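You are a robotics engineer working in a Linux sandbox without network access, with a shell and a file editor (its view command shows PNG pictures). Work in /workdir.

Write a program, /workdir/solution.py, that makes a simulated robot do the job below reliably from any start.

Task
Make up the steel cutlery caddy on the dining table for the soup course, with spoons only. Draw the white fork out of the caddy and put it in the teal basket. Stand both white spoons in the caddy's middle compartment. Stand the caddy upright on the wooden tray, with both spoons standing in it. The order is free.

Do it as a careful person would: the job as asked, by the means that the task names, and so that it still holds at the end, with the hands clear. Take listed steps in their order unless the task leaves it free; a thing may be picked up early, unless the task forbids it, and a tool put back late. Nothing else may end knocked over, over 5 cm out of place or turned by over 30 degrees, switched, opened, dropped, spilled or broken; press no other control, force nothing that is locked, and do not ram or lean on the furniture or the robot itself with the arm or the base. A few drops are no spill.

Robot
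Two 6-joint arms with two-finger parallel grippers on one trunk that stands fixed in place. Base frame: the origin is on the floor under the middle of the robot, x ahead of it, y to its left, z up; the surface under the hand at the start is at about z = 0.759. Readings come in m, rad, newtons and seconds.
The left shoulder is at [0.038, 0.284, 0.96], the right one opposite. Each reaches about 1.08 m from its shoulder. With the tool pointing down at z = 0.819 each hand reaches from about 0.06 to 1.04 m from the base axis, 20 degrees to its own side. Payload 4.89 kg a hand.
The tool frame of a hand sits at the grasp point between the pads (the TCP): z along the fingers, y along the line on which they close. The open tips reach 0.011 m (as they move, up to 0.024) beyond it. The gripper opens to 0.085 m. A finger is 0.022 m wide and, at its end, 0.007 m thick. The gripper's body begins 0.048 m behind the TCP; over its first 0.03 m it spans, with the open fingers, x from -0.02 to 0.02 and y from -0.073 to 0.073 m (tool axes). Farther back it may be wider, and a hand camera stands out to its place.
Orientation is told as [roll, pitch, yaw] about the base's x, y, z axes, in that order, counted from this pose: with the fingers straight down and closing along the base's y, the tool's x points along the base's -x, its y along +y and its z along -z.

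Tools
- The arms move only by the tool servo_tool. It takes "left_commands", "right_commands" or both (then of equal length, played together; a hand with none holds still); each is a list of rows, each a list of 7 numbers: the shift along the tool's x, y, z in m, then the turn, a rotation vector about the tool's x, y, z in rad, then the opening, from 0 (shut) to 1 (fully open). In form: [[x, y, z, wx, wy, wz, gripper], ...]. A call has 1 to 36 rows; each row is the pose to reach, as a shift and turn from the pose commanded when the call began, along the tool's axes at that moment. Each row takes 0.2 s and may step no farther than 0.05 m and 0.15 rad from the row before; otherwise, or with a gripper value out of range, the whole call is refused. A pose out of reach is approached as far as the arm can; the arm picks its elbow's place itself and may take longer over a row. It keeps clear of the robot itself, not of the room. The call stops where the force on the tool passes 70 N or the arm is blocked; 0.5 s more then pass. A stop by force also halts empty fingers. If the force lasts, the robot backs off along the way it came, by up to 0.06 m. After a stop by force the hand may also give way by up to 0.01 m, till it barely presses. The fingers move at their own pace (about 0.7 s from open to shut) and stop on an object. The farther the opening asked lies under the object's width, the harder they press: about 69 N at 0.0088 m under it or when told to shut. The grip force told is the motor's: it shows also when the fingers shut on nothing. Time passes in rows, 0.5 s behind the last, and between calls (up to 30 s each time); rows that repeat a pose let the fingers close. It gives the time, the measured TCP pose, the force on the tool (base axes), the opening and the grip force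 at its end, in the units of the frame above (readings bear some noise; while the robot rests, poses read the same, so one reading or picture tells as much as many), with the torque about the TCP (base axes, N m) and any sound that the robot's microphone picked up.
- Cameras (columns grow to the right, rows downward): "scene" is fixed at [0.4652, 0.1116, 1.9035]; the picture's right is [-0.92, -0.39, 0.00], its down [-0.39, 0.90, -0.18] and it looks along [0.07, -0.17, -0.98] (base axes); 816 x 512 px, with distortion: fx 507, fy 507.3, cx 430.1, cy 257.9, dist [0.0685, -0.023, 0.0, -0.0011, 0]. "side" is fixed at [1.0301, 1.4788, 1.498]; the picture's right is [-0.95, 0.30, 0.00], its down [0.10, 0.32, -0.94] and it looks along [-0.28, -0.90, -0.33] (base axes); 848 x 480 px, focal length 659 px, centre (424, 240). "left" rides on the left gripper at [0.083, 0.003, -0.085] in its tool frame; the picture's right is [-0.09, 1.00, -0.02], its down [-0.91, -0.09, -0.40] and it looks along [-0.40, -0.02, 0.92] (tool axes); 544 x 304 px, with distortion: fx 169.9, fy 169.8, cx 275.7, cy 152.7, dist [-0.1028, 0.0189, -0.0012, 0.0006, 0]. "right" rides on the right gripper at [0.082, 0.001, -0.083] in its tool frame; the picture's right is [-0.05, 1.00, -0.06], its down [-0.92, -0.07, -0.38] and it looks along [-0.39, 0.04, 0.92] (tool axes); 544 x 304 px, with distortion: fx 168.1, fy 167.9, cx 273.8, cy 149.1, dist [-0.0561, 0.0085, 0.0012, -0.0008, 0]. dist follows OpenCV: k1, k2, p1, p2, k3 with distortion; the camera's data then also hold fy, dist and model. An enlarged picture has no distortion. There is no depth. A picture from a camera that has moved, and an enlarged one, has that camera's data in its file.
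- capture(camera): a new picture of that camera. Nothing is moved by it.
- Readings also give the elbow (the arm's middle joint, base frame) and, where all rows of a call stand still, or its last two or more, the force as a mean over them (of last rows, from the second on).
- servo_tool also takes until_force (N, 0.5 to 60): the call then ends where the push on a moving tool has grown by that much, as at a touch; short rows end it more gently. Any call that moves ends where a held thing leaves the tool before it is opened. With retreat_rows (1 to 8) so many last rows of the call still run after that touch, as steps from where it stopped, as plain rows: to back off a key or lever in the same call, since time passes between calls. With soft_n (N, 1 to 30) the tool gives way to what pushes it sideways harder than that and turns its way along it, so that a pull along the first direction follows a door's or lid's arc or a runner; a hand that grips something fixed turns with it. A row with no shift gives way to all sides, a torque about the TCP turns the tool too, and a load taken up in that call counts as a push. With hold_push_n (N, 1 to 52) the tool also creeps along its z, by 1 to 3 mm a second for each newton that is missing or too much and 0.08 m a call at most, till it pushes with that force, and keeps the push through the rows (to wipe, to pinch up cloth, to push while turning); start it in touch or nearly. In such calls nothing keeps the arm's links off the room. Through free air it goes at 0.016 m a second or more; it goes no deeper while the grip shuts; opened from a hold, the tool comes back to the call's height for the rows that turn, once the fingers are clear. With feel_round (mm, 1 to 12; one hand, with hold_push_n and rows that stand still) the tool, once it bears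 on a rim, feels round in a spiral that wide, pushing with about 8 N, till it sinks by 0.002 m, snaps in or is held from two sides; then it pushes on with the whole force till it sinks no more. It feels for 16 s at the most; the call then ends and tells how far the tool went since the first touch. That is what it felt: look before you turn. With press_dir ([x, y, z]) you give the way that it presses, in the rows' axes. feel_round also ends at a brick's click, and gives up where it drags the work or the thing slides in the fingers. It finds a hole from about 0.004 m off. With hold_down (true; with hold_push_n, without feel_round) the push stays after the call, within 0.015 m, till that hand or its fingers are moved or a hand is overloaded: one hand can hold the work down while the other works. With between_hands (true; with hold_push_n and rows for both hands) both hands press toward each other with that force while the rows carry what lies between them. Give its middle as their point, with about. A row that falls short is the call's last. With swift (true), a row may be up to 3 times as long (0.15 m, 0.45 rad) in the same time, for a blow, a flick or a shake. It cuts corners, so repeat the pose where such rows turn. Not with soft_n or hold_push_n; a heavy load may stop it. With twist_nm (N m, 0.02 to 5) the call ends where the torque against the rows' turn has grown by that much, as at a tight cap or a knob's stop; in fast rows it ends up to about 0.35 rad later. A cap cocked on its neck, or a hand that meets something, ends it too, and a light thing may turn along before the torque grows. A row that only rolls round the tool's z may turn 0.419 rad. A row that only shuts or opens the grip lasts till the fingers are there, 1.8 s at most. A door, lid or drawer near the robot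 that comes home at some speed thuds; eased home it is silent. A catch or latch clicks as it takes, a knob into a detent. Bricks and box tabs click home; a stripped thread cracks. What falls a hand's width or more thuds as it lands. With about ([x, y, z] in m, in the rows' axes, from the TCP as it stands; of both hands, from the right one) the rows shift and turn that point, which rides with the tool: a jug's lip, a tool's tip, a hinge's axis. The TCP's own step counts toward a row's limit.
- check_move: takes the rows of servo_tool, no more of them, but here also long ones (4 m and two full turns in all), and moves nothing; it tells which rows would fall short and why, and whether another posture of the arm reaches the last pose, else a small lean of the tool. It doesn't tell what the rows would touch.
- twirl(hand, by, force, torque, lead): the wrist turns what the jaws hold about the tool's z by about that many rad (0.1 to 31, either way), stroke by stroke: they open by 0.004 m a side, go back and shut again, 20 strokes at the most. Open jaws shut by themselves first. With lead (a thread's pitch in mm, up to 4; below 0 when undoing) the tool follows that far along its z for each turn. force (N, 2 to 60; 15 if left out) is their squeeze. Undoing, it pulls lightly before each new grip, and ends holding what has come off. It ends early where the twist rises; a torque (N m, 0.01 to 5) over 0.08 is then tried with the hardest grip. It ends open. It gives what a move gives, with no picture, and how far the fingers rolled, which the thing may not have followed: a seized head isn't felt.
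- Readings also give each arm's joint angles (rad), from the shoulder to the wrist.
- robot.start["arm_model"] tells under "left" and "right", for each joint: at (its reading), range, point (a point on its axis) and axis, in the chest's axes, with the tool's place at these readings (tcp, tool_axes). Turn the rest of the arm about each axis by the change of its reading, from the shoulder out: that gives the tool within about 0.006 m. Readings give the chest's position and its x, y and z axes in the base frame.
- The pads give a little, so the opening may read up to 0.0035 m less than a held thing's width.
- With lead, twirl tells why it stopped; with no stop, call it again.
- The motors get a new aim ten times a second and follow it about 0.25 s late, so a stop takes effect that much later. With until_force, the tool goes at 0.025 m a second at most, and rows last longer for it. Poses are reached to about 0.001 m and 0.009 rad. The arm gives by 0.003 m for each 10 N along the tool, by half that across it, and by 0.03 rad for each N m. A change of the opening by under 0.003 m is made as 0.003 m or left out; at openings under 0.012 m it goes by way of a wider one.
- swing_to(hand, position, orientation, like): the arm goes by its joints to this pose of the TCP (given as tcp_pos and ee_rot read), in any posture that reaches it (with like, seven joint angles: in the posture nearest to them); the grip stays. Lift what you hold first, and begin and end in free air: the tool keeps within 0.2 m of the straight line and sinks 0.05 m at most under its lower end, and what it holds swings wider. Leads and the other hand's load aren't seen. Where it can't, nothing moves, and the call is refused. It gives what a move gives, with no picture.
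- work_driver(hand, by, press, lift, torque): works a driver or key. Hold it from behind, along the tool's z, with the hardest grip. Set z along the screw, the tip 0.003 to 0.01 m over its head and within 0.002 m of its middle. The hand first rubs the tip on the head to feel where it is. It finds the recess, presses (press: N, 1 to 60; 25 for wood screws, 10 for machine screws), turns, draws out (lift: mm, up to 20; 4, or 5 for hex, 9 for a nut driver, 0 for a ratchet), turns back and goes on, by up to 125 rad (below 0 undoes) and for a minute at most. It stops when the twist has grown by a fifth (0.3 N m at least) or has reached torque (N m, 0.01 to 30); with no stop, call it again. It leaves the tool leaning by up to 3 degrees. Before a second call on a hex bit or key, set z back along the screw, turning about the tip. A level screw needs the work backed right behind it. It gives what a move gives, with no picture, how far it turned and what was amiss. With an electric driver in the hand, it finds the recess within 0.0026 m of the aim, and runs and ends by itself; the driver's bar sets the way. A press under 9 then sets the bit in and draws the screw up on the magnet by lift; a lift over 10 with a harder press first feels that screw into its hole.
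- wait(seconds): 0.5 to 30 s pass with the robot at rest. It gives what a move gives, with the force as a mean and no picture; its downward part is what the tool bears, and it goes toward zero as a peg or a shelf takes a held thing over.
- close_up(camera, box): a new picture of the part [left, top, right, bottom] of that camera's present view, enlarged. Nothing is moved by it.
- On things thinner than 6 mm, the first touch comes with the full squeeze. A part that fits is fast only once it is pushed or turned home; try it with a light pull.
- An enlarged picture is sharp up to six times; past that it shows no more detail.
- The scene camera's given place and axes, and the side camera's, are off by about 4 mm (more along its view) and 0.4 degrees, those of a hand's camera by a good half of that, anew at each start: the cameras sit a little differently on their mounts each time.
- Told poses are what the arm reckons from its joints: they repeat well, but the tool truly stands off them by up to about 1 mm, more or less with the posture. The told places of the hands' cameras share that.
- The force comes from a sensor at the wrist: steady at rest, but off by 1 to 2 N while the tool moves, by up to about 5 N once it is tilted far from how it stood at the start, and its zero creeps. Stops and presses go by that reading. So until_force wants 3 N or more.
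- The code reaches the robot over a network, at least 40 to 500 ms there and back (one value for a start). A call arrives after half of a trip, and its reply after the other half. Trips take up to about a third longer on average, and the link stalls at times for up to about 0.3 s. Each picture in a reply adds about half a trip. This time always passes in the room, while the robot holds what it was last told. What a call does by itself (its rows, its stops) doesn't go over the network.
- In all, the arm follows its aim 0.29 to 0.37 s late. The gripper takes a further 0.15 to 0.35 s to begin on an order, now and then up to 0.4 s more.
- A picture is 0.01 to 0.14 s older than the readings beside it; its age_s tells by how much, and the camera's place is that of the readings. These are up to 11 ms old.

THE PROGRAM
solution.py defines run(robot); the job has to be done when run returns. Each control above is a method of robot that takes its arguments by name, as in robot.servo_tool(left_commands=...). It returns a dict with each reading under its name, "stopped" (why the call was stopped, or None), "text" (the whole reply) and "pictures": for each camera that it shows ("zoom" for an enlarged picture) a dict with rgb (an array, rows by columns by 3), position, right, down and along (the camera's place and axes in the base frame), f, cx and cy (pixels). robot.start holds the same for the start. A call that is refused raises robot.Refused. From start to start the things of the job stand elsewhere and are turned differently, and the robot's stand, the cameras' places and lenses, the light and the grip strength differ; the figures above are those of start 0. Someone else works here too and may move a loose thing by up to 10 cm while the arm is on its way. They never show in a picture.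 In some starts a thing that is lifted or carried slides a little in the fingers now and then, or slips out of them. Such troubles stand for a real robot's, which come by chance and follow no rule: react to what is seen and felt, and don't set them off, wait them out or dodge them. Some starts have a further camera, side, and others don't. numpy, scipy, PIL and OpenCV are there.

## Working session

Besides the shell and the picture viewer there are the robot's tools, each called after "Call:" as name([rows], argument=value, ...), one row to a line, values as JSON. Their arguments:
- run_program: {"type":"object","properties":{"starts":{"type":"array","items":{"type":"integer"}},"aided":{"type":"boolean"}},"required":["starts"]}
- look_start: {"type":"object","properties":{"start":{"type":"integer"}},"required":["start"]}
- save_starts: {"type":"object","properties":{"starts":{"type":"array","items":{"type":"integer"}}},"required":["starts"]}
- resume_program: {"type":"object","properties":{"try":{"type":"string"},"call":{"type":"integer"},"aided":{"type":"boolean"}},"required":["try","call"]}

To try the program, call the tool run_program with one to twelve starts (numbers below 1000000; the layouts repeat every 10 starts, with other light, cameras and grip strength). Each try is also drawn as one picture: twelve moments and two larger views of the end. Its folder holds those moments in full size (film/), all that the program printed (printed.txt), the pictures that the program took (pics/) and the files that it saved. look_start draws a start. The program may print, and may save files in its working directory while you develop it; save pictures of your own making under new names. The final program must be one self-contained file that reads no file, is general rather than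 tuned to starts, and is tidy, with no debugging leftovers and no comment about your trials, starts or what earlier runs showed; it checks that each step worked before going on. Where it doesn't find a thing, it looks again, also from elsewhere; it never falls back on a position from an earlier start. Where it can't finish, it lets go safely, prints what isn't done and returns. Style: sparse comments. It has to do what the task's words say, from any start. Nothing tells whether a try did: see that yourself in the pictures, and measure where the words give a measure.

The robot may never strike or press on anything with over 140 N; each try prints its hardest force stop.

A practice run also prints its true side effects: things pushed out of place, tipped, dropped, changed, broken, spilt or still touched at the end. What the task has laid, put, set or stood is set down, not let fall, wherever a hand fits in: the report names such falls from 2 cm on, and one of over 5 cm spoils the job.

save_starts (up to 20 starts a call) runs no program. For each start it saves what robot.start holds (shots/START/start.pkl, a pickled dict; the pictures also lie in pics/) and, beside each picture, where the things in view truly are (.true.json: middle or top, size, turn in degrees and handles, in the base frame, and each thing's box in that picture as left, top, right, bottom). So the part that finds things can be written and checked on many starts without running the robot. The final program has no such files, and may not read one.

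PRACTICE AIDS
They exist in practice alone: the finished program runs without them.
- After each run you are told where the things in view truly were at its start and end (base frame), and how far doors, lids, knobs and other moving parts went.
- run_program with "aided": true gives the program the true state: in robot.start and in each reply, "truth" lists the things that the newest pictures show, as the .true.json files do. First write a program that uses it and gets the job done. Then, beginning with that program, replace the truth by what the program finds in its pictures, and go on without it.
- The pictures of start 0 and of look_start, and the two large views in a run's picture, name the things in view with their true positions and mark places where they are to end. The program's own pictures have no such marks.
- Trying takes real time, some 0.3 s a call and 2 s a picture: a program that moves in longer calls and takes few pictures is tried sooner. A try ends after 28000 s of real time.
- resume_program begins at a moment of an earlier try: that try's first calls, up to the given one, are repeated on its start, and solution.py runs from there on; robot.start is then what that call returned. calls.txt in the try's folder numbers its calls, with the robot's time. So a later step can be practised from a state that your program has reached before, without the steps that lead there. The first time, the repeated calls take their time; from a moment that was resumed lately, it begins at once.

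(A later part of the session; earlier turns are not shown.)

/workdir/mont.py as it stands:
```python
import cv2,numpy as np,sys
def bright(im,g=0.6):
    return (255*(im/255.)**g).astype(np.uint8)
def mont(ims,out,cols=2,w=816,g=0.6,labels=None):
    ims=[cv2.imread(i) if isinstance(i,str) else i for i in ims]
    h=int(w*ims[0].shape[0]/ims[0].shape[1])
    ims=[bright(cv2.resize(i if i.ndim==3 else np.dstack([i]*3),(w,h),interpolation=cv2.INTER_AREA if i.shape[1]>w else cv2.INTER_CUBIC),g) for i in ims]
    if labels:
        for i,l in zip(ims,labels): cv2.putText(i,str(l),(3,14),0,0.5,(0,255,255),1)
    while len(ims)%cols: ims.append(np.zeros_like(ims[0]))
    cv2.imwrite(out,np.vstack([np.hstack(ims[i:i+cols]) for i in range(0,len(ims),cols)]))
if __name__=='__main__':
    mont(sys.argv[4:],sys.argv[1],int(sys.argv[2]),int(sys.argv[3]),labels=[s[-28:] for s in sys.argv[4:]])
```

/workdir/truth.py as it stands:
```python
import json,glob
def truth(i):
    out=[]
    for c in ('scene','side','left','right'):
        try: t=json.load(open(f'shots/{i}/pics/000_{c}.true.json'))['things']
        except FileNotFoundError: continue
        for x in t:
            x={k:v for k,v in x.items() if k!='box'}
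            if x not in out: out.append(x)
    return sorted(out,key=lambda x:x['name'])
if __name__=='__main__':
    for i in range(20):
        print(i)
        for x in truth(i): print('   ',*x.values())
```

```bash
cd /workdir && sed -n 1,280p src/job.py
```

```text
# ---------------------------------------------------------------- the job

class Job:
    GOALS = {Fork: Basket, Spoon: Caddy, Caddy: Tray}
    TRIES = {Fork: 5, Spoon: 8, Caddy: 5}
    UNDONE = {Fork: "the fork is not in the basket", Spoon: "the two spoons do not stand in the middle compartment",
              Caddy: "the caddy does not stand on the tray"}

    def __init__(self, robot):
        self.robot = robot
        self.arms = [Arm(robot, "left"), Arm(robot, "right")]
        self.cameras = Cameras(robot, self.arms)
        self.level = TABLE_HEIGHT
        self.vessels, self.footprints, self.peeks, self.overview = {}, [], [], None
        self.contents, self.lying, self.fork_in_basket = [], [], False
        self.errand, self.fumbles = None, 0

    # ---- what is where

    def standing(self):
        return [piece.at(self.vessels[Caddy].frame @ piece.frame) for piece in self.contents]

    def space(self, without=None):
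        """The obstacles, less the one that is to be taken or is held."""
        things = [*self.vessels.values(), *self.lying]
        if isinstance(without, Caddy):
            return Space(self.level, [thing for thing in things if not isinstance(thing, Caddy)])
        things += self.standing()
        return Space(self.level, [thing for thing in things if not same_piece(thing, without)])

    def walled_in(self, tool):
        return any(vessel.covers(tool[:3, 3], 0.02) for kind, vessel in self.vessels.items() if kind is not Tray)

    def undone(self):
        caddy, tray = self.vessels[Caddy], self.vessels[Tray]
        done = {Fork: self.fork_in_basket, Spoon: sum(map(in_place, self.contents)) == 2,
                Caddy: caddy.upright() and tray.covers(apply(caddy.frame, caddy.rim()), -tray.WALL / 2).all()}
        return [kind for kind in done if not done[kind]]

    # ---- getting about

    def follow(self, arm, way):
        speed, spin = (0.1, 0.35) if isinstance(arm.load, Caddy) else (0.2, 0.6)
        climb = way[0][2, 3] - arm.tool[2, 3]
        clear = shifted(arm.tool, UP * (climb if self.walled_in(arm.tool) else min(climb, 0.02)))
        risen = arm.near(way[0], 0.003, 0.02) or arm.move(clear, way[0], speed=speed / 2, spin=spin)
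        if not (risen and (arm.near(way[-1], 0.001, 0.005) or arm.move(*way[1:], speed=speed, spin=spin))):
            self.check_hold(arm)
            raise Setback(f"the {arm.name} arm did not get through: {arm.stopped or 'out of reach'}")

    def travel(self, arm, goal):
        """Go to the goal, or above it where it lies low; False where no way leads there."""
        heights = EMPTY_AT if arm.load is None else self.errand.heights
        for way in itertools.islice(self.space(arm.load).ways(arm, arm.tool, goal, arm.opening, arm.load, heights), 4):
            if arm.can_follow(way):
                self.follow(arm, way)
                return True
        return False

    def rise(self, arm):
        """Draw the empty hand back along its fingers and lift it over everything."""
        space = self.space()
        climb = arm.short_of(space.raised(arm.tool, arm.opening, None, OVER_ALL))
        if climb > 0.045:
            arm.move(backed(arm.tool, STANDOFF), speed=0.04)
        if climb > 0.01:
            arm.move(*(arm.eased(space.raised(arm.tool, arm.opening, None, h)) for h in (0.14, OVER_ALL)), speed=0.1)

    def park(self, arm):
        if arm.short_of(arm.parking()) > 0.02 and not self.travel(arm, arm.parking()):
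            upright = pose(arm.base + 0.55 * unit((arm.tool[:3, 3] - arm.base) * (1, 1, 0)) + 0.15 * UP, FINGERS_DOWN)
            if not (self.travel(arm, upright) and self.travel(arm, arm.parking())):
                raise Setback(f"the {arm.name} arm finds no way back")

    def make_room(self, arm):
        for other in self.arms:
            if other is not arm:
                self.park(other)

    def look(self, eye, target):
        """Bring a hand's camera to this place, or as near as one gets, aimed at the target. Gives its name."""
        aim = turn((0, -rad(10), 0)) @ UP
        for pull in (0, 0.04, 0.08, 0.12, 0.18, 0.25, 0.35):
            options = []
            for arm, yaw in itertools.product(self.arms, rad(np.arange(0, 360, 15))):
                out = (eye - arm.base) * (1, 1, 0)
                place = eye + pull * unit(out) * np.sign(0.55 - np.linalg.norm(out))
                axes = tool_axes(yaw)
                hinge = np.cross(axes @ aim, unit(target - place))
                axes = turn(unit(hinge) * np.arcsin(np.linalg.norm(hinge))) @ axes
                tool = pose(place - axes @ self.cameras.mounts[arm.name][:3, 3], axes)
                if arm.slack(tool) > 0.05:
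                    _, distance, angle = arm.line(arm.tool, tool)
                    options.append((5 * distance + angle + 3 * np.exp(-arm.slack(tool) / 0.15), arm, tool))
            for _, arm, tool in sorted(options, key=lambda option: option[0])[:8:2]:
                self.make_room(arm)
                self.rise(arm)
                arm.opening = FULL_OPEN
                if self.travel(arm, tool):
                    self.cameras.calibrate(arm)
                    return arm.name
        raise Setback("no hand gets there to have a look")

    # ---- looking

    def overviews(self):
        """Wide views of the table: the scene camera's, then a hand's from over one part of it after another."""
        yield self.overview
        for x, y in ((0.5, 0.2), (0.85, 0.2), (0.85, -0.25), (0.5, -0.25)):
            target = np.array([x, y, self.level])
            yield self.cameras.panorama(self.look(target * (0.85, 1, 1) + 0.45 * UP, target))

    def sightings(self, kind, known):
        """Where the vessel seems to stand: first where it was left, if it shows there."""
        if known:
            found, share = fit_vessel(known, [self.overview], 0.006, 0.0, 0.04)
            DBG_vessel("known %.2f" % share, found)
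            if share > (0.45 if kind is Caddy else 0.7):
                yield found
        for view in self.overviews():
            finds = spot_vessel(known or kind(None), view, self.level, 0.04 if kind is Tray and not known else 0.0)
            yield from (found for found in finds if found.middle()[0] < 1.2)

    def locate(self, kind):
        for sighting in itertools.islice(self.sightings(kind, self.vessels.get(kind)), 4):
            found = self.look_into_caddy(sighting) if kind is Caddy else sighting
            if found:
                return found
        raise Setback(f"the {kind.NAME} is not to be seen standing on the table")

    def survey(self):
        for arm in self.arms:
            self.cameras.calibrate(arm)
            self.park(arm)
        self.overview = self.cameras.panorama("scene")
        self.contents, self.lying = [], []
        for kind in (Tray, Basket, Caddy):
            self.vessels[kind] = self.locate(kind)
            self.footprints.append(self.vessels[kind].corners(-0.1 * (kind is Tray)))
        DBG_survey(self)

    def look_into_caddy(self, sighting):
        """Measure the caddy from close by and note what stands in it. Gives the caddy, or None if it is not there."""
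        from_above = self.cameras.close_up("scene", sighting.corners(0, 0.1, 0.04))
        rough, above_share = fit_vessel(sighting.at(self.bed(sighting)), [from_above])
        views, caddy = [], rough
        for x, y in ((0.04, 0.09), (-0.04, -0.09)):
            camera = self.look(apply(caddy.frame, (x, y, 0.345)), apply(caddy.frame, caddy.size * UP))
            views.append(self.cameras.close_up(camera, caddy.corners(0, 0.11, 0.03), 0.01))
            caddy = fit_vessel(caddy, views, 0.008, 0.008, 0.03)[0]
        first = Caddy not in self.vessels
        if first:
            scale = np.mean(fit_vessel(caddy, views, 0.004, 0.006, 0.02, 0.02)[0].size[:2] / Caddy.SIZE[:2])
            caddy.size = np.array(Caddy.SIZE) * (scale if abs(scale - 1) > 0.015 else 1)
        caddy, share = fit_vessel(caddy, views, 0.003, 0.004, 0.02)
        DBG("caddy share", share, above_share)
        if share < 0.75 and not first:
            askew = fit_askew(rough, [*views, from_above])
            DBG_vessel("askew %.2f %.0f" % (askew[1], np.degrees(np.arccos(askew[0].frame[2, 2]))), askew[0])
            if not askew[0].upright() and askew[1] > share + 0.1:
                caddy, share = askew
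        if share < (0.5 if above_share > 0.75 else 0.62):
            return None
        if first:
            self.register(caddy.middle() - rough.middle(), above_share > 0.65)
        fits = [(view, *fit_vessel(caddy, [view], 0.006, 0.002, 0.02)) for view in views]
        fits.append((from_above, rough, above_share * caddy.upright()))
        self.peeks = [Peek(view, fit) for view, fit, share in fits if share > 0.5]
        kinds = [Spoon, Spoon] + [Fork] * (not self.fork_in_basket)
        self.contents = caddy_contents(kinds, self.peeks, across_rim(kinds, caddy, views))
        return caddy

    def register(self, shift, by_scene_camera):
        """Correct the table's height and the scene camera's place by where the hand has seen the caddy."""
        self.level += shift[2]
        for vessel in self.vessels.values():
            vessel.frame = shifted(vessel.frame, shift)
        if by_scene_camera and np.linalg.norm(shift) < 0.035:
            self.cameras.errors["scene"] = shift
            self.overview = self.overview.moved(pose(shift))

    def look_into_basket(self):
        basket = self.vessels[Basket]
        camera = self.look(apply(basket.frame, 0.33 * UP), basket.frame[:3, 3])
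        view = self.cameras.close_up(camera, basket.corners())
        basket, share = fit_vessel(basket, [view])
        DBG("in basket", share, white_on_floor(basket, view) * 1e6)
        self.fork_in_basket = share > 0.5 and white_on_floor(basket, view) > 0.025 ** 2

    def bed(self, thing):
        """The flat frame on the table or the tray on which a thing rests."""
        on_tray = self.vessels[Tray].covers(thing.middle())
        return flat_pose(*thing.frame[:2, 3], self.level + Tray.FLOOR * on_tray, yaw_of(thing.frame))

    def loose(self, kind):
        """The pieces of this kind that lie about, each seen from close by."""
        far_end = max(vessel.frame[0, 3] for vessel in self.vessels.values()) + 0.1
        examined = []
        for view in self.overviews():
            guesses = [fit_lying(kind, self.bed(guess), [view]) for guess in spot_lying(kind, view, self.level, 12)
                       if guess.middle()[0] < far_end and not self.vessels[Basket].covers(guess.middle())]
            likely = []
            for guess in sorted(guesses, key=lambda piece: -piece.match):
                if guess.match > 0.6 and not any(same_piece(guess, other) for other in likely + examined):
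                    likely.append(guess)
            DBG("guesses", [(g.point(0.08)[:2].round(2).tolist(), round(g.match, 2)) for g in likely])
            self.lying += [piece for piece in likely if piece.match > 0.72]
            for guess in likely[:3]:
                piece = self.examine(guess)
                examined.append(guess)
                self.lying = [other for other in self.lying if not same_piece(guess, other)]
                if piece.match > 0.62:
                    self.lying.append(piece)
                    self.footprints.append(piece.point([0.02, 0.11]))
                    yield piece

    def examine(self, guess):
        bed, views = self.bed(guess), []
        for aside in (0.07, -0.07):
            camera = self.look(apply(bed, (0.08, aside, 0.3)), apply(bed, (0.08, 0, 0)))
            views.append(self.cameras.close_up(camera, guess.points(), 0.025))
            piece = fit_lying(type(guess), bed, views)
            DBG_piece("examined", piece)
            if piece.match < 0.45:
                break
        return piece

    def track(self, arm, kind, ignored=0.0):
        """See where the vessel stands now. Gives how far that is from where it was taken to be."""
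        known = self.vessels[kind]
        cameras = ("scene", arm.name) if kind is Tray else (arm.name, "scene")
        for camera in cameras:
            view = self.cameras.close_up(camera, known.corners(low=known.size[2] - known.SKIRT))
            found, share = fit_vessel(known, [view], 0.005, 0.0005, 0.025)
            DBG_vessel("track %s %.2f" % (camera, share), found)
            if share > 0.62:
                break
        else:
            views = (self.cameras.close_up(camera, known.corners(), 0.14) for camera in cameras)
            found = next((find for view in views for find in spot_vessel(known, view, known.frame[2, 3])), None)
            if found is None:
                raise Setback(f"the {kind.NAME} is no longer where it was")
            if found.frame[:3, 0] @ known.frame[:3, 0] < 0:
                found.frame = found.frame @ flat_pose(0, 0, 0, np.pi)
            DBG_vessel("refound", found)
        if found.strayed(known) > ignored:
            self.vessels[kind] = found
        return found.strayed(known)

    def has_gone(self, kind):
        """Whether the vessel shows somewhere else now than under the hand."""
        known = self.vessels[kind]
        view = self.cameras.close_up("scene", known.corners(), 0.12)
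        elsewhere = [fit_vessel(found, [view])[1] for found in spot_vessel(known, view, known.frame[2, 3])
                     if 0.025 < np.linalg.norm(found.middle() - known.middle()) < 0.15]
        DBG("gone?", elsewhere, fit_vessel(known, [view])[1])
        return max(elsewhere, default=0) > max(0.7, fit_vessel(known, [view])[1] + 0.2)

    def recheck(self, arm, thing, lying):
        """The thing as the hand's camera shows it on the way down to it."""
        if lying:
            view = self.cameras.close_up(arm.name, thing.points())
            found = fit_piece(thing, [view], (0.004, 0.004, 0.0003), (0.02, 0.005, 0.05))
        else:
            before = self.vessels[Caddy]
            if self.track(arm, Caddy) > 0.008:
                raise Setback("the caddy has been moved")
            caddy = self.vessels[Caddy]
            if isinstance(thing, Caddy):
                return caddy
            local = thing.at(inverse(before.frame) @ thing.frame)
            peeks = [*self.peeks, Peek(self.cameras.close_up(arm.name, caddy.corners(0, 0.11, 0.04), 0.005), caddy)]
            for peek in peeks:
                peek.claim([other for other in self.contents if not same_piece(other, local)])
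            found = fit_piece(local, peeks, (0.001, 0.002, 0.002), (0.05, 0.02, 0.02))
            found.frame = caddy.frame @ found.frame
        DBG_piece("recheck", found)
        if found.match < 0.45:
```

```bash
cd /workdir && sed -n 280,540p src/job.py; cat src/dbg.py
```

```text
        if found.match < 0.45:
            raise Setback(f"the {thing.NAME} has been moved")
        return found

    def check_hold(self, arm):
        if arm.load is not None and not arm.holds():
            name, arm.load = arm.load.NAME, None
            raise Setback(f"the {name} has slipped out of the fingers")

    def inspect(self, arm):
        """See whether the load has shifted in the fingers."""
        self.check_hold(arm)
        held = arm.held()
        if isinstance(held, Caddy):
            view = self.cameras.close_up(arm.name, held.corners(low=0.11))
            found, share = fit_vessel(held, [view], 0.004, 0.004, 0.02, tilt=0.05)
            DBG_vessel("in hand %.2f strayed %.4f tilt %.1f" % (share, found.strayed(held), np.degrees(np.arccos(min(1, found.frame[2, 2])))), found)
            moved = share > 0.7 and found.strayed(held) > 0.005
        else:
            found = fit_held(held, self.cameras.close_up(arm.name, held.points(), 0.025), apply(arm.tool, 0.017 * UP))
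            DBG_piece("in hand %.0f" % (1000 * found.strayed(held)), found)
            moved = found.match > 0.48 and found.strayed(held) > 0.021
        if moved:
            arm.load = found.at(inverse(arm.tool) @ found.frame)

    # ---- moving things

    def place(self, goal, spot):
        """A spot in the base frame. The goal is a kind of vessel, or None for the table."""
        return self.vessels[goal].frame @ spot.frame if goal else spot.frame

    def spots(self, thing, goal):
        if goal:
            return {Tray: tray_spots, Caddy: caddy_spots, Basket: basket_spots}[goal](self.vessels[goal], thing)
        final, wanted = self.GOALS[type(thing)], {}
        grasps = caddy_grasps(thing) if isinstance(thing, Caddy) else lying_grasps(thing)
        holds = [(arm, grasp, grasp.cost) for arm in self.arms for grasp in grasps]
        for cost, (arm, grasp, _) in self.placings(thing, final, self.spots(thing, final), holds):
            wanted.setdefault((arm, id(grasp)), (arm, grasp, cost))
            if len(wanted) == 8:
                break
        return table_spots(self.space(thing), thing, self.footprints, wanted.values()) if wanted else []

    def placings(self, thing, goal, spots, holds):
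        """For holds (arm, grasp, cost): the ways to set the thing down on one of the spots, from the easiest on."""
        space = self.space(thing)
        others = Space(self.level, [other for other in space.things if other is not self.vessels.get(goal)])
        options, balls = [], thing.balls()
        for spot in spots:
            swept = [place_balls(shifted(self.place(goal, spot), up * UP), balls) for up in (0, 0.015, 0.03, 0.05, 0.08)]
            cost = spot.cost + others.tightness(np.vstack(swept))
            options += [(cost + hold_cost, arm, grasp, spot) for arm, grasp, hold_cost in holds if np.isfinite(cost)]

        def effort(arm, grasp, spot):
            put = self.place(goal, spot) @ grasp.tool
            cost = space.effort(arm, put, grasp.width + RELEASE)
            return cost + 0.1 * arm.line(thing.frame @ grasp.tool, put)[2] if np.isfinite(cost) else cost

        return cheapest_first(options, effort)

    def plan(self, thing, lying, goal):
        """An errand with an arm and a grasp with which the thing can be both taken and set down."""
        around, space, spots = self.space(), self.space(thing), self.spots(thing, goal)
        if isinstance(thing, Caddy):
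            grasps, near = caddy_grasps(thing), around
        elif lying:
            grasps, near = lying_grasps(thing) if goal else makeshift_grasps(thing), space
        else:
            grasps, near = standing_grasps(thing, 0.004 * (self.fumbles % 3)), space
        caution = 1 + self.fumbles ** 2
        holds = [(arm, grasp, caution * (grasp.cost + near.effort(arm, thing.frame @ grasp.tool, grasp.opening)))
                 for arm in self.arms for grasp in grasps]
        heights = CARRIED_AT[Caddy if isinstance(thing, Piece) and not lying else goal]
        failed = Counter()
        for cost, (arm, grasp, spot) in self.placings(thing, goal, spots, [h for h in holds if np.isfinite(h[2])]):
            key = arm.name, grasp.tool.tobytes()
            if failed[key] >= 4 or failed[arm] >= 25:
                continue
            take, put = thing.frame @ grasp.tool, self.place(goal, spot) @ grasp.tool
            there = next(around.ways(arm, arm.tool, backed(take, STANDOFF), grasp.opening), None)
            onward = there and next(space.ways(arm, take, put, grasp.width, thing.at(inverse(grasp.tool)), heights), None)
            if onward:
                self.make_room(arm)
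                approach = [*there[::3], there[-1], backed(take, STANDOFF), take]
                if arm.can_follow([*approach, *onward[::3], onward[-1], put]):
                    DBG_plan(cost, arm, grasp, spot, take, put)
                    return Errand(cost, arm, grasp, there, heights, thing.frame, goal, spot, spots)
                there = arm.can_follow(approach)
            failed.update({key: 1 if there else 4, arm: 1})
        return None

    def take(self, thing, lying):
        arm, grasp = self.errand.arm, self.errand.grasp
        arm.opening = grasp.opening
        self.follow(arm, self.errand.way)
        for distance in (STANDOFF, 0.004):
            known, thing = thing, self.recheck(arm, thing, lying)
            self.lying = [thing if other is known else other for other in self.lying]
            goal = thing.frame @ grasp.tool
            if not arm.feel(backed(goal, STANDOFF), backed(goal, distance)) and arm.short_of(goal) > distance + 0.004:
                raise Setback(f"the fingers met something on their way to the {thing.NAME}")
        to_ground = lying and lowest(place_balls(thing.lying_face() @ grasp.tool, hand_balls(grasp.width))) < 0.0015
        arm.feel(goal, shifted(goal, -0.008 * to_ground * UP), force=3.0, speed=0.005)
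        DBG("at grasp", arm.stopped is not None, (arm.tool - thing.frame @ grasp.tool)[:3, 3] * 1000, arm.force)
        if arm.stopped:
            arm.move(shifted(arm.tool, 0.0006 * UP))
        arm.grip(grasp.width - SQUEEZE)
        DBG("gripped", arm.width, arm.squeeze, grasp.width, (arm.tool - thing.frame @ grasp.tool)[:3, 3] * 1000, arm.force)
        if not arm.holds() or arm.width > grasp.width + 0.005:
            arm.grip(grasp.opening)
            raise Setback(f"the fingers did not close on the {thing.NAME} as they should")
        arm.load = thing.at(inverse(arm.tool) @ thing.frame)
        self.errand = self.errand._replace(origin=thing.frame)
        self.lying = [other for other in self.lying if not same_piece(other, thing)]
        self.contents = [local for local, other in zip(self.contents, self.standing()) if not same_piece(other, thing)]

    def deliver(self):
        arm, goal, spots = self.errand.arm, self.errand.goal, [self.errand.spot]
        for leeway in (0.008, 0.012, 0.016, 0.02):
            spot = next((s for s in spots if self.travel(arm, self.place(goal, s) @ inverse(arm.load.frame))), None)
            if spot is None:
                raise Setback(f"the {arm.load.NAME} can't be set down in its place as it is held")
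            if goal:
                self.track(arm, goal)
            self.inspect(arm)
            if self.lower(arm, self.place(goal, spot), leeway) and not (goal and self.has_gone(goal)):
                return self.release(arm)
            self.check_hold(arm)
            hold = arm, Grasp(inverse(arm.load.frame), arm.width, arm.width, 0.0), 0.0
            placings = self.placings(arm.held(), goal, self.errand.spots, [hold])
            spots = (spot for _, (_, _, spot) in itertools.islice(placings, 12))
        raise Setback(f"the {arm.load.NAME} did not go down into its place")

    def lower(self, arm, frame, leeway):
        """Bring the load down to this frame, or to a touch within the leeway of it. False where that didn't work."""
        space = self.space(arm.load)
        end = space.centred(arm, frame @ inverse(arm.load.frame))
        hanging = carried(arm.load, arm.tool, end)[1]
        above = shifted(hanging, (arm.tool[2, 3] - end[2, 3] - 0.002) * UP)
        if not arm.near(above, 0.025, 0.15) or np.isinf(space.tightness(arm.balls(end, arm.width))):
            DBG("not lowering", arm.line(arm.tool, above)[1:], space.gaps(arm.balls(end, arm.width)))
            return False
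        down = next((way for way in space.descents(arm, hanging, end) if arm.can_follow([above, *way, end])), None)
        if down is None:
            return False
        if isinstance(arm.load, Caddy):
            touched = not (arm.feel(above, *down, force=6) and arm.feel(shifted(end, -0.012 * UP), force=6, speed=0.01))
            DBG("lowered", touched, arm.tool[2, 3] - end[2, 3], arm.force)
            return touched and arm.short_of(end) < leeway + 0.008 and arm.holds()
        # Tilting shifts the force reading, so the turn is spread over several calls.
        all(arm.feel(*leg) for leg in ([above, *down[:3]], down[3:6], down[6:], [shifted(end, -0.0025 * UP)]))
        DBG("lowered", arm.stopped is not None, arm.tool[2, 3] - end[2, 3], arm.force)
        return arm.short_of(end) < leeway + 0.02 * (not self.walled_in(end)) and arm.holds()

    def release(self, arm):
        """Open the fingers and leave; where walls keep them from opening, a little higher up."""
        shut, held = arm.opening, arm.width
        for last in (False, False, True):
            arm.grip(max(held + RELEASE, 0.014))
            DBG("released", arm.width, arm.opening, arm.force)
            if last or arm.width > held + 0.002:
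                break
            arm.grip(shut)
            arm.move(shifted(arm.tool, 0.004 * UP))
        if isinstance(arm.load, Caddy):
            self.vessels[Caddy] = arm.load.at(self.bed(arm.held()))
        arm.load = None
        self.rise(arm)

    def let_go(self):
        """Set down what a hand still holds, where it was taken from if it gets there, and lift the hands clear."""
        for arm in self.arms:
            if arm.load is not None and arm.holds():
                load, origin = arm.load, self.errand.origin
                try:
                    back = self.travel(arm, origin @ inverse(load.frame)) and self.lower(arm, origin, 0.02)
                except Setback:
                    back = False
                if not back and arm.holds():
                    drop = lowest(place_balls(arm.tool @ load.frame, load.balls())) - self.level
                    arm.feel(shifted(arm.tool, -drop * UP))
                self.release(arm)
            arm.load = None
            self.rise(arm)

    def misplaced(self, kind):
        """The things of this kind that are not where they belong, and whether each is lying."""
        if kind is Caddy:
            yield self.vessels[Caddy], False
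            return
        for local, piece in zip(self.contents, self.standing()):
            if isinstance(piece, kind) and not in_place(local):
                yield piece, False
        for piece in self.loose(kind):
            yield piece, True

    def shift(self, kind):
        """Put one thing of this kind where it belongs, or first where it can be taken for that. False if none can be."""
        missing = 2 - sum(map(in_place, self.contents)) if kind is Spoon else 1
        for thing, lying in itertools.islice(self.misplaced(kind), missing):
            errand = self.plan(thing, lying, self.GOALS[kind])
            just_laid = self.errand is not None and self.errand.goal is None
            if errand is None or (lying and errand.cost > AWKWARD and not just_laid):
                errand = self.plan(thing, lying, None) or errand
            if errand:
                self.errand, self.fumbles = errand, self.fumbles + 1
                self.take(thing, lying)
                self.fumbles = 0
                self.deliver()
                return True
        print(f"No {kind.NAME} is found that a hand can take now.")
        return False

    def work(self):
        """Look, do the next thing that is undone, and look again. Gives what is left undone."""
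        tries, blocked, undone = Counter(), Counter(), list(self.GOALS)
        while tries["look"] < 3:
            try:
                tries["look"] += 1
                self.let_go()
                self.survey()
                if not self.fork_in_basket and not any(isinstance(piece, Fork) for piece in self.contents):
                    self.look_into_basket()
                tries["look"], undone = 0, self.undone()
                hopeful = [kind for kind in undone if tries[kind] < self.TRIES[kind] and blocked[kind] < 2]
                if not hopeful:
                    break
                kind = min(hopeful, key=lambda kind: blocked[kind])
                tries[kind] += 1
                blocked[kind] += not self.shift(kind)
            except Exception as trouble:
                print(f"Looking again: {trouble}.")
                DBG_trouble(trouble)
        return undone

    def finish(self):
        try:
            self.let_go()
            for arm in self.arms:
                self.park(arm)
        except (Setback, self.robot.Refused) as trouble:
            print(f"The arms stay where they are: {trouble}.")


def same_piece(one, other):
    if not (isinstance(one, Piece) and type(one) is type(other)):
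        return False
    return np.linalg.norm(one.point(one.HEAD) - other.point(one.HEAD)) < 0.012


def run(robot):
    robot = DBG_robot(robot)
    job = Job(robot)
    undone = job.work()
    job.finish()
    DBG_end(job)
    print("Not done: " + "; ".join(job.UNDONE[kind] for kind in undone) + "." if undone else "Done.")


import pickle as _pickle, builtins as _b, time as _time
np.set_printoptions(precision=4,suppress=True,linewidth=170)
_out=open('out.txt','w'); _log=open('log.pk','wb')
def DBG(*a): _b.print('[%d %.0fs]'%(SPY.n,SPY.clock),*a,file=_out,flush=True)
def print(*a): DBG('PRINT',*a); _b.print('[%d]'%SPY.n,*a)
class Spy:
    def __init__(s,r):
        s._r=r; s.start=r.start; s.Refused=r.Refused; s.n=0; s.truth=r.start.get('truth'); s.clock=0
        _pickle.dump((0,'start',{},{x:y for x,y in r.start.items() if x not in('pictures','text')}),_log)
    def __getattr__(s,k):
        f=getattr(s._r,k)
        def g(**a):
            s.n+=1
            try: r=f(**a)
            except s.Refused as e: DBG('REFUSED',k,e); raise
            s.last=r; s.clock=r.get('clock',s.clock)
            if r.get('truth') and k!='close_up': s.truth=r['truth']
            _pickle.dump((s.n,k,{x:y for x,y in a.items() if 'commands' not in x},{x:y for x,y in r.items() if x not in('pictures','text')}),_log); _log.flush()
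            ex=[l for l in r['text'].split('\n') if not l.startswith(('left_','right_','chest','clock','left joints','right joints','taken')) and 'times; it has' not in l]
            if ex and (k!='check_move' or 'would fall short' in r['text']): DBG('   ',k,' | '.join(ex)[:260])
            return r
        return g
def DBG_robot(r):
    global SPY
    SPY=Spy(r); DBG_config(); return SPY
def _tpose(t): return pose(t.get('centre',t.get('top')),turn(UP*rad(t['yaw']))@turn([0,-rad(t.get('tilt',0)),0]))
def _true(name): return [t for t in SPY.truth or [] if t['name']==name]
def DBG_vessel(m,v):
    ts=_true({'caddy':'cutlery caddy','basket':'slotted basket','tray':'tray'}[v.NAME]); e=''
    if ts:
        F=_tpose(ts[0]); F[2,3]-={'caddy':.0625,'basket':.0575,'tray':.009}[v.NAME]
        e='err %s %.1fdeg'%(((v.frame[:3,3]-F[:3,3])*1000).round(1),np.degrees(wrap(2*(yaw_of(v.frame)-yaw_of(F)))/2))
    DBG(m,v.NAME,v.frame[:3,3].round(3),'%.0f'%np.degrees(yaw_of(v.frame)),e)
def DBG_piece(m,p):
    e=''
    ts=[type(p)(_tpose(t)@pose((-p.LENGTH/2,0,-0.0057))) for t in _true('plastic '+p.NAME)]
    if ts:
        b=min(ts,key=lambda t:np.linalg.norm(t.point(.1)-p.point(.1))); R=b.frame[:3,:3]
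        e='err head%s foot%s true tilt %.0f'%(((p.point(.13)-b.point(.13))@R*1000).round(0),((p.point(0.)-b.point(0.))@R*1000).round(0),np.degrees(np.arcsin(R[2,0])))
    DBG(m,p.NAME,'m%.2f'%p.match,p.point(.13).round(3),'tilt %.0f up %.2f'%(np.degrees(np.arcsin(p.frame[2,0])),p.frame[2,2]),e)
def DBG_survey(j):
    for v in j.vessels.values(): DBG_vessel('survey',v)
    for p,l in zip(j.standing(),j.contents): DBG_piece('standing head%s foot%s'%((l.point(.13)*1000).round(),(l.point(0)*1000).round()),p)
def DBG_plan(cost,arm,grasp,spot,take,put):
    ln=lambda T:np.degrees(np.arccos(min(1,-T[2,2])))
    DBG('plan %.2f'%cost,arm.name,'pad',(apply(grasp.tool,.017*UP)*1000).round(),'tilt %.0f roll %.0f open %.3f'%(np.degrees(np.arcsin(-grasp.tool[0,2])),np.degrees(np.arcsin(grasp.tool[2,1])),grasp.opening),'lean %.0f -> %.0f'%(ln(take),ln(put)),'slack %.2f %.2f'%(arm.slack(take),arm.slack(put)),'spot',(spot.frame[:3,3]*1000).round(),'yaw %.0f elev %.0f face %d'%(np.degrees(yaw_of(spot.frame)),np.degrees(np.arcsin(spot.frame[2,0])),np.sign(spot.frame[2,2])))
def DBG_end(j):
    DBG('END',[(t['name'],t.get('tilt')) for t in SPY.truth or [] if 'plastic' in t['name']],'cpu %.0f'%_time.process_time())
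def DBG_config(): pass
def DBG_trouble(t):
    import traceback
    if not isinstance(t,Setback): DBG('EXC',traceback.format_exc())
```

```bash
cd /workdir && grep -n "leant on" runs/020_start153/out.txt runs/020_start154/out.txt | cut -c1-400; grep -l "leant" runs/*/*.txt; cat util.py; ls runs/020_start153
```

```text
runs/020_start153/out.txt:109:[217 439s]     servo_tool the left forearm leant on something, up to 16 N
runs/020_start153/out.txt:110:[218 442s]     servo_tool the left forearm leant on something, up to 75 N | hardest press of base, trunk or arm so far: 73 N | stops so far: 1 | stopped in row 7 (left hand): the arm was blocked (forearm on something outside); the commanded pose is now the measured one
runs/020_start153/out.txt:186:[292 592s]     servo_tool the left forearm leant on something, up to 38 N | hardest press of base, trunk or arm so far: 73 N | stops so far: 1
runs/020_start153/out.txt:188:[293 594s]     servo_tool the left forearm leant on something, up to 41 N | hardest press of base, trunk or arm so far: 73 N | stops so far: 1
runs/020_start153/out.txt:197:[303 621s]     servo_tool the left forearm leant on something, up to 28 N | hardest press of base, trunk or arm so far: 73 N | stops so far: 1
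runs/020_start153/out.txt:199:[304 623s]     servo_tool the left forearm leant on something, up to 29 N | hardest press of base, trunk or arm so far: 73 N | stops so far: 1
runs/020_start153/out.txt:201:[305 626s]     servo_tool the left forearm leant on something, up to 29 N | hardest press of base, trunk or arm so far: 73 N | stops so far: 1
runs/020_start154/out.txt:54:[87 156s]     servo_tool the right forearm leant on something, up to 9 N
runs/020_start154/out.txt:55:[88 159s]     servo_tool the right forearm leant on something, up to 40 N | hardest press of base, trunk or arm so far: 40 N
runs/020_start154/out.txt:57:[89 161s]     servo_tool the right forearm leant on something, up to 40 N | hardest press of base, trunk or arm so far: 40 N
runs/020_start154/out.txt:59:[91 164s]     servo_tool the right forearm leant on something, up to 34 N | hardest press of base, trunk or arm so far: 40 N
runs/020_start153/out.txt
runs/020_start154/out.txt
import json,pickle,cv2,numpy as np,glob,os
from mont import *
from truth import truth
exec(open('src/head.py').read())
np.set_printoptions(precision=4,suppress=True,linewidth=170)
def loadpic(path):
    p=json.load(open(path[:-4]+'.json'))
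    p={k:(np.array(v) if isinstance(v,list) else v) for k,v in p.items()}
    p['rgb']=cv2.imread(path)[:,:,::-1].copy(); return p
def runpic(run,n): return loadpic(glob.glob(f'runs/{run}*/pics/{n:03d}_*.png')[0])
def runlog(run):
    old=glob.glob(f'runs/{run}*/log.pkl')
    if old: return pickle.load(open(old[0],'rb'))
    f=open(sorted(glob.glob(f'runs/{run}*/log.pk'),key=len)[0],'rb'); out=[]
    while True:
        try: out.append(pickle.load(f))
        except EOFError: return out
def toolat(log,n,h):
    r=[l[3] for l in log if l[0]<=n and h+'_tcp_pos' in l[3]][-1]
    return pose(r[h+'_tcp_pos'],Rotation.from_euler('xyz',r[h+'_ee_rot']).as_matrix()@FINGERS_DOWN)
def proj(p,P):
    d=np.asarray(P)-p['position']; z=d@p['along']
    return np.stack([p['cx']+p['f']*(d@p['right'])/z,p['cy']+p['f']*(d@p['down'])/z],-1)
def rect(p,o,a,b,ra,rb,res,grid=0.01):
    A,B=np.meshgrid(np.arange(*ra,res),np.arange(*rb,res))
    uv=proj(p,o+A[...,None]*a+B[...,None]*b).astype(np.float32)
    im=bright(cv2.remap(p['rgb'][:,:,::-1],uv[...,0],uv[...,1],cv2.INTER_LINEAR),0.5)
    if grid:
        for i in range(int(np.ceil(ra[0]/grid)),int(ra[1]/grid)+1):
            for j in range(int(np.ceil(rb[0]/grid)),int(rb[1]/grid)+1):
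                cv2.circle(im,(int(round((i*grid-ra[0])/res)),int(round((j*grid-rb[0])/res))),2 if i==0 and j==0 else 1,(0,0,255) if i%5==0 or j%5==0 else (0,255,255),-1)
    return im
def picfiles(run):
    fs=[f for f in sorted(glob.glob(f'runs/{run}*/pics/*.png')) if not os.path.basename(f).startswith('000')]
    ns=[l[0] for l in runlog(run) if l[1] in('close_up','capture')]
    return dict(zip(ns,fs[len(fs)-len(ns):]))
def runpic(run,n): return loadpic(picfiles(run)[n])
def tpose(t): return pose(t.get('centre',t.get('top')),turn(UP*rad(t['yaw']))@turn([0,-rad(t.get('tilt',0)),0]))
def inhand(run):
    log=runlog(run)
    for n,k,a,r in log:
        if 'left_tcp_pos' not in r: continue
        for h in ('left','right'):
            if r[h+'_grasp_force']<3: continue
            T=toolat(log,n,h)
            ts=[t for t in r['truth'] if 'centre' in t and 'basket' not in t['name'] and (('cutlery' in t['name'])==(r[h+'_grasp_force']>42))]
            t=min(ts,key=lambda t:np.linalg.norm(t['centre']-T[:3,3]))
            if np.linalg.norm(t['centre']-T[:3,3])>0.12: continue
            X=inverse(T)@tpose(t)
            print(n,r['clock'],h,t['name'],(X[:3,3]*1000).round(0),'pitch %.0f yaw %.0f'%(np.degrees(np.arctan2(-X[0,0],-X[2,0])),np.degrees(np.arcsin(X[1,0]))),r[h+'_width'],r[h+'_grasp_force'])
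def tagged(run):
    f=picfiles(run); out={}
    for l in open(glob.glob(f'runs/{run}*/out.txt')[0]):
        if l.startswith('pic '):
            _,n,t=l.split()[:3]; out.setdefault(t,[]).append((int(n),f[int(n)]))
    return out
def runs(p): return sorted(os.path.basename(d) for d in glob.glob(f'runs/{p}*'))
DBG=print
for _m in ('things','view','find'): exec(open(f'src/{_m}.py').read())
def V(f): return View.of(loadpic(f))
def draw(view,things,crop=None):
    im=bright(view.rgb[:,:,::-1].clip(0,255)).copy()
    for t in things:
        P=apply(t.frame,t.outline(view.eye)[0] if isinstance(t,Vessel) else t.outline()[0])
        for p in view.project(P): cv2.circle(im,(int(p[0]*16),int(p[1]*16)),14,(0,0,255),-1,cv2.LINE_AA,4)
    return im
def true_things(tr):
    out={'spoon':[]}; zt=None
    for t in tr:
        F=tpose(t); n=t['name']
        if n=='cutlery caddy': F[2,3]=(t['foot_top_z'][0]+t['centre'][2]-0.0625)/2; out['caddy']=Caddy(F)
        if n=='slotted basket': F[2,3]=(t['foot_top_z'][0]+t['centre'][2]-0.0575)/2; out['basket']=Basket(F)
        if n=='tray': F[2,3]-=0.009; out['tray']=Tray(F,(t['size'][0]+0.032,t['size'][1]+0.032,0.042))
        if n=='plastic spoon': out['spoon'].append(Spoon(F@pose((-0.0785,0,-0.0056))))
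        if n=='plastic fork': out['fork']=Fork(F@pose((-0.082,0,-0.0058)))
    return out
def verr(a,b):
    if a is None: return 'NONE'
    return '%s %.1fdeg sz%s'%(((a.frame[:3,3]-b.frame[:3,3])*1000).round(1),np.degrees(wrap(2*(yaw_of(a.frame)-yaw_of(b.frame)))/2),((a.size-b.size)[:2]*1000).round(1))
def perr(a,b):
    R=b.frame[:3,:3]
    return '%s m%.2f head%s foot%s'%(a.NAME,a.match,((a.point(0.13)-b.point(0.13))@R*1000).round(0),((a.point(0.)-b.point(0.))@R*1000).round(0))
class FakeCam(Cameras):
    def __init__(s,run,files,name='scene'): s.data={name:loadpic(glob.glob(f'runs/{run}*/pics/000_{name}.png')[0])}; s.files=list(files)
    def part(s,*a): return V(s.files.pop(0))
calls.txt
film
film.png
log.pk
out.txt
pics
printed.txt
solution.py
```

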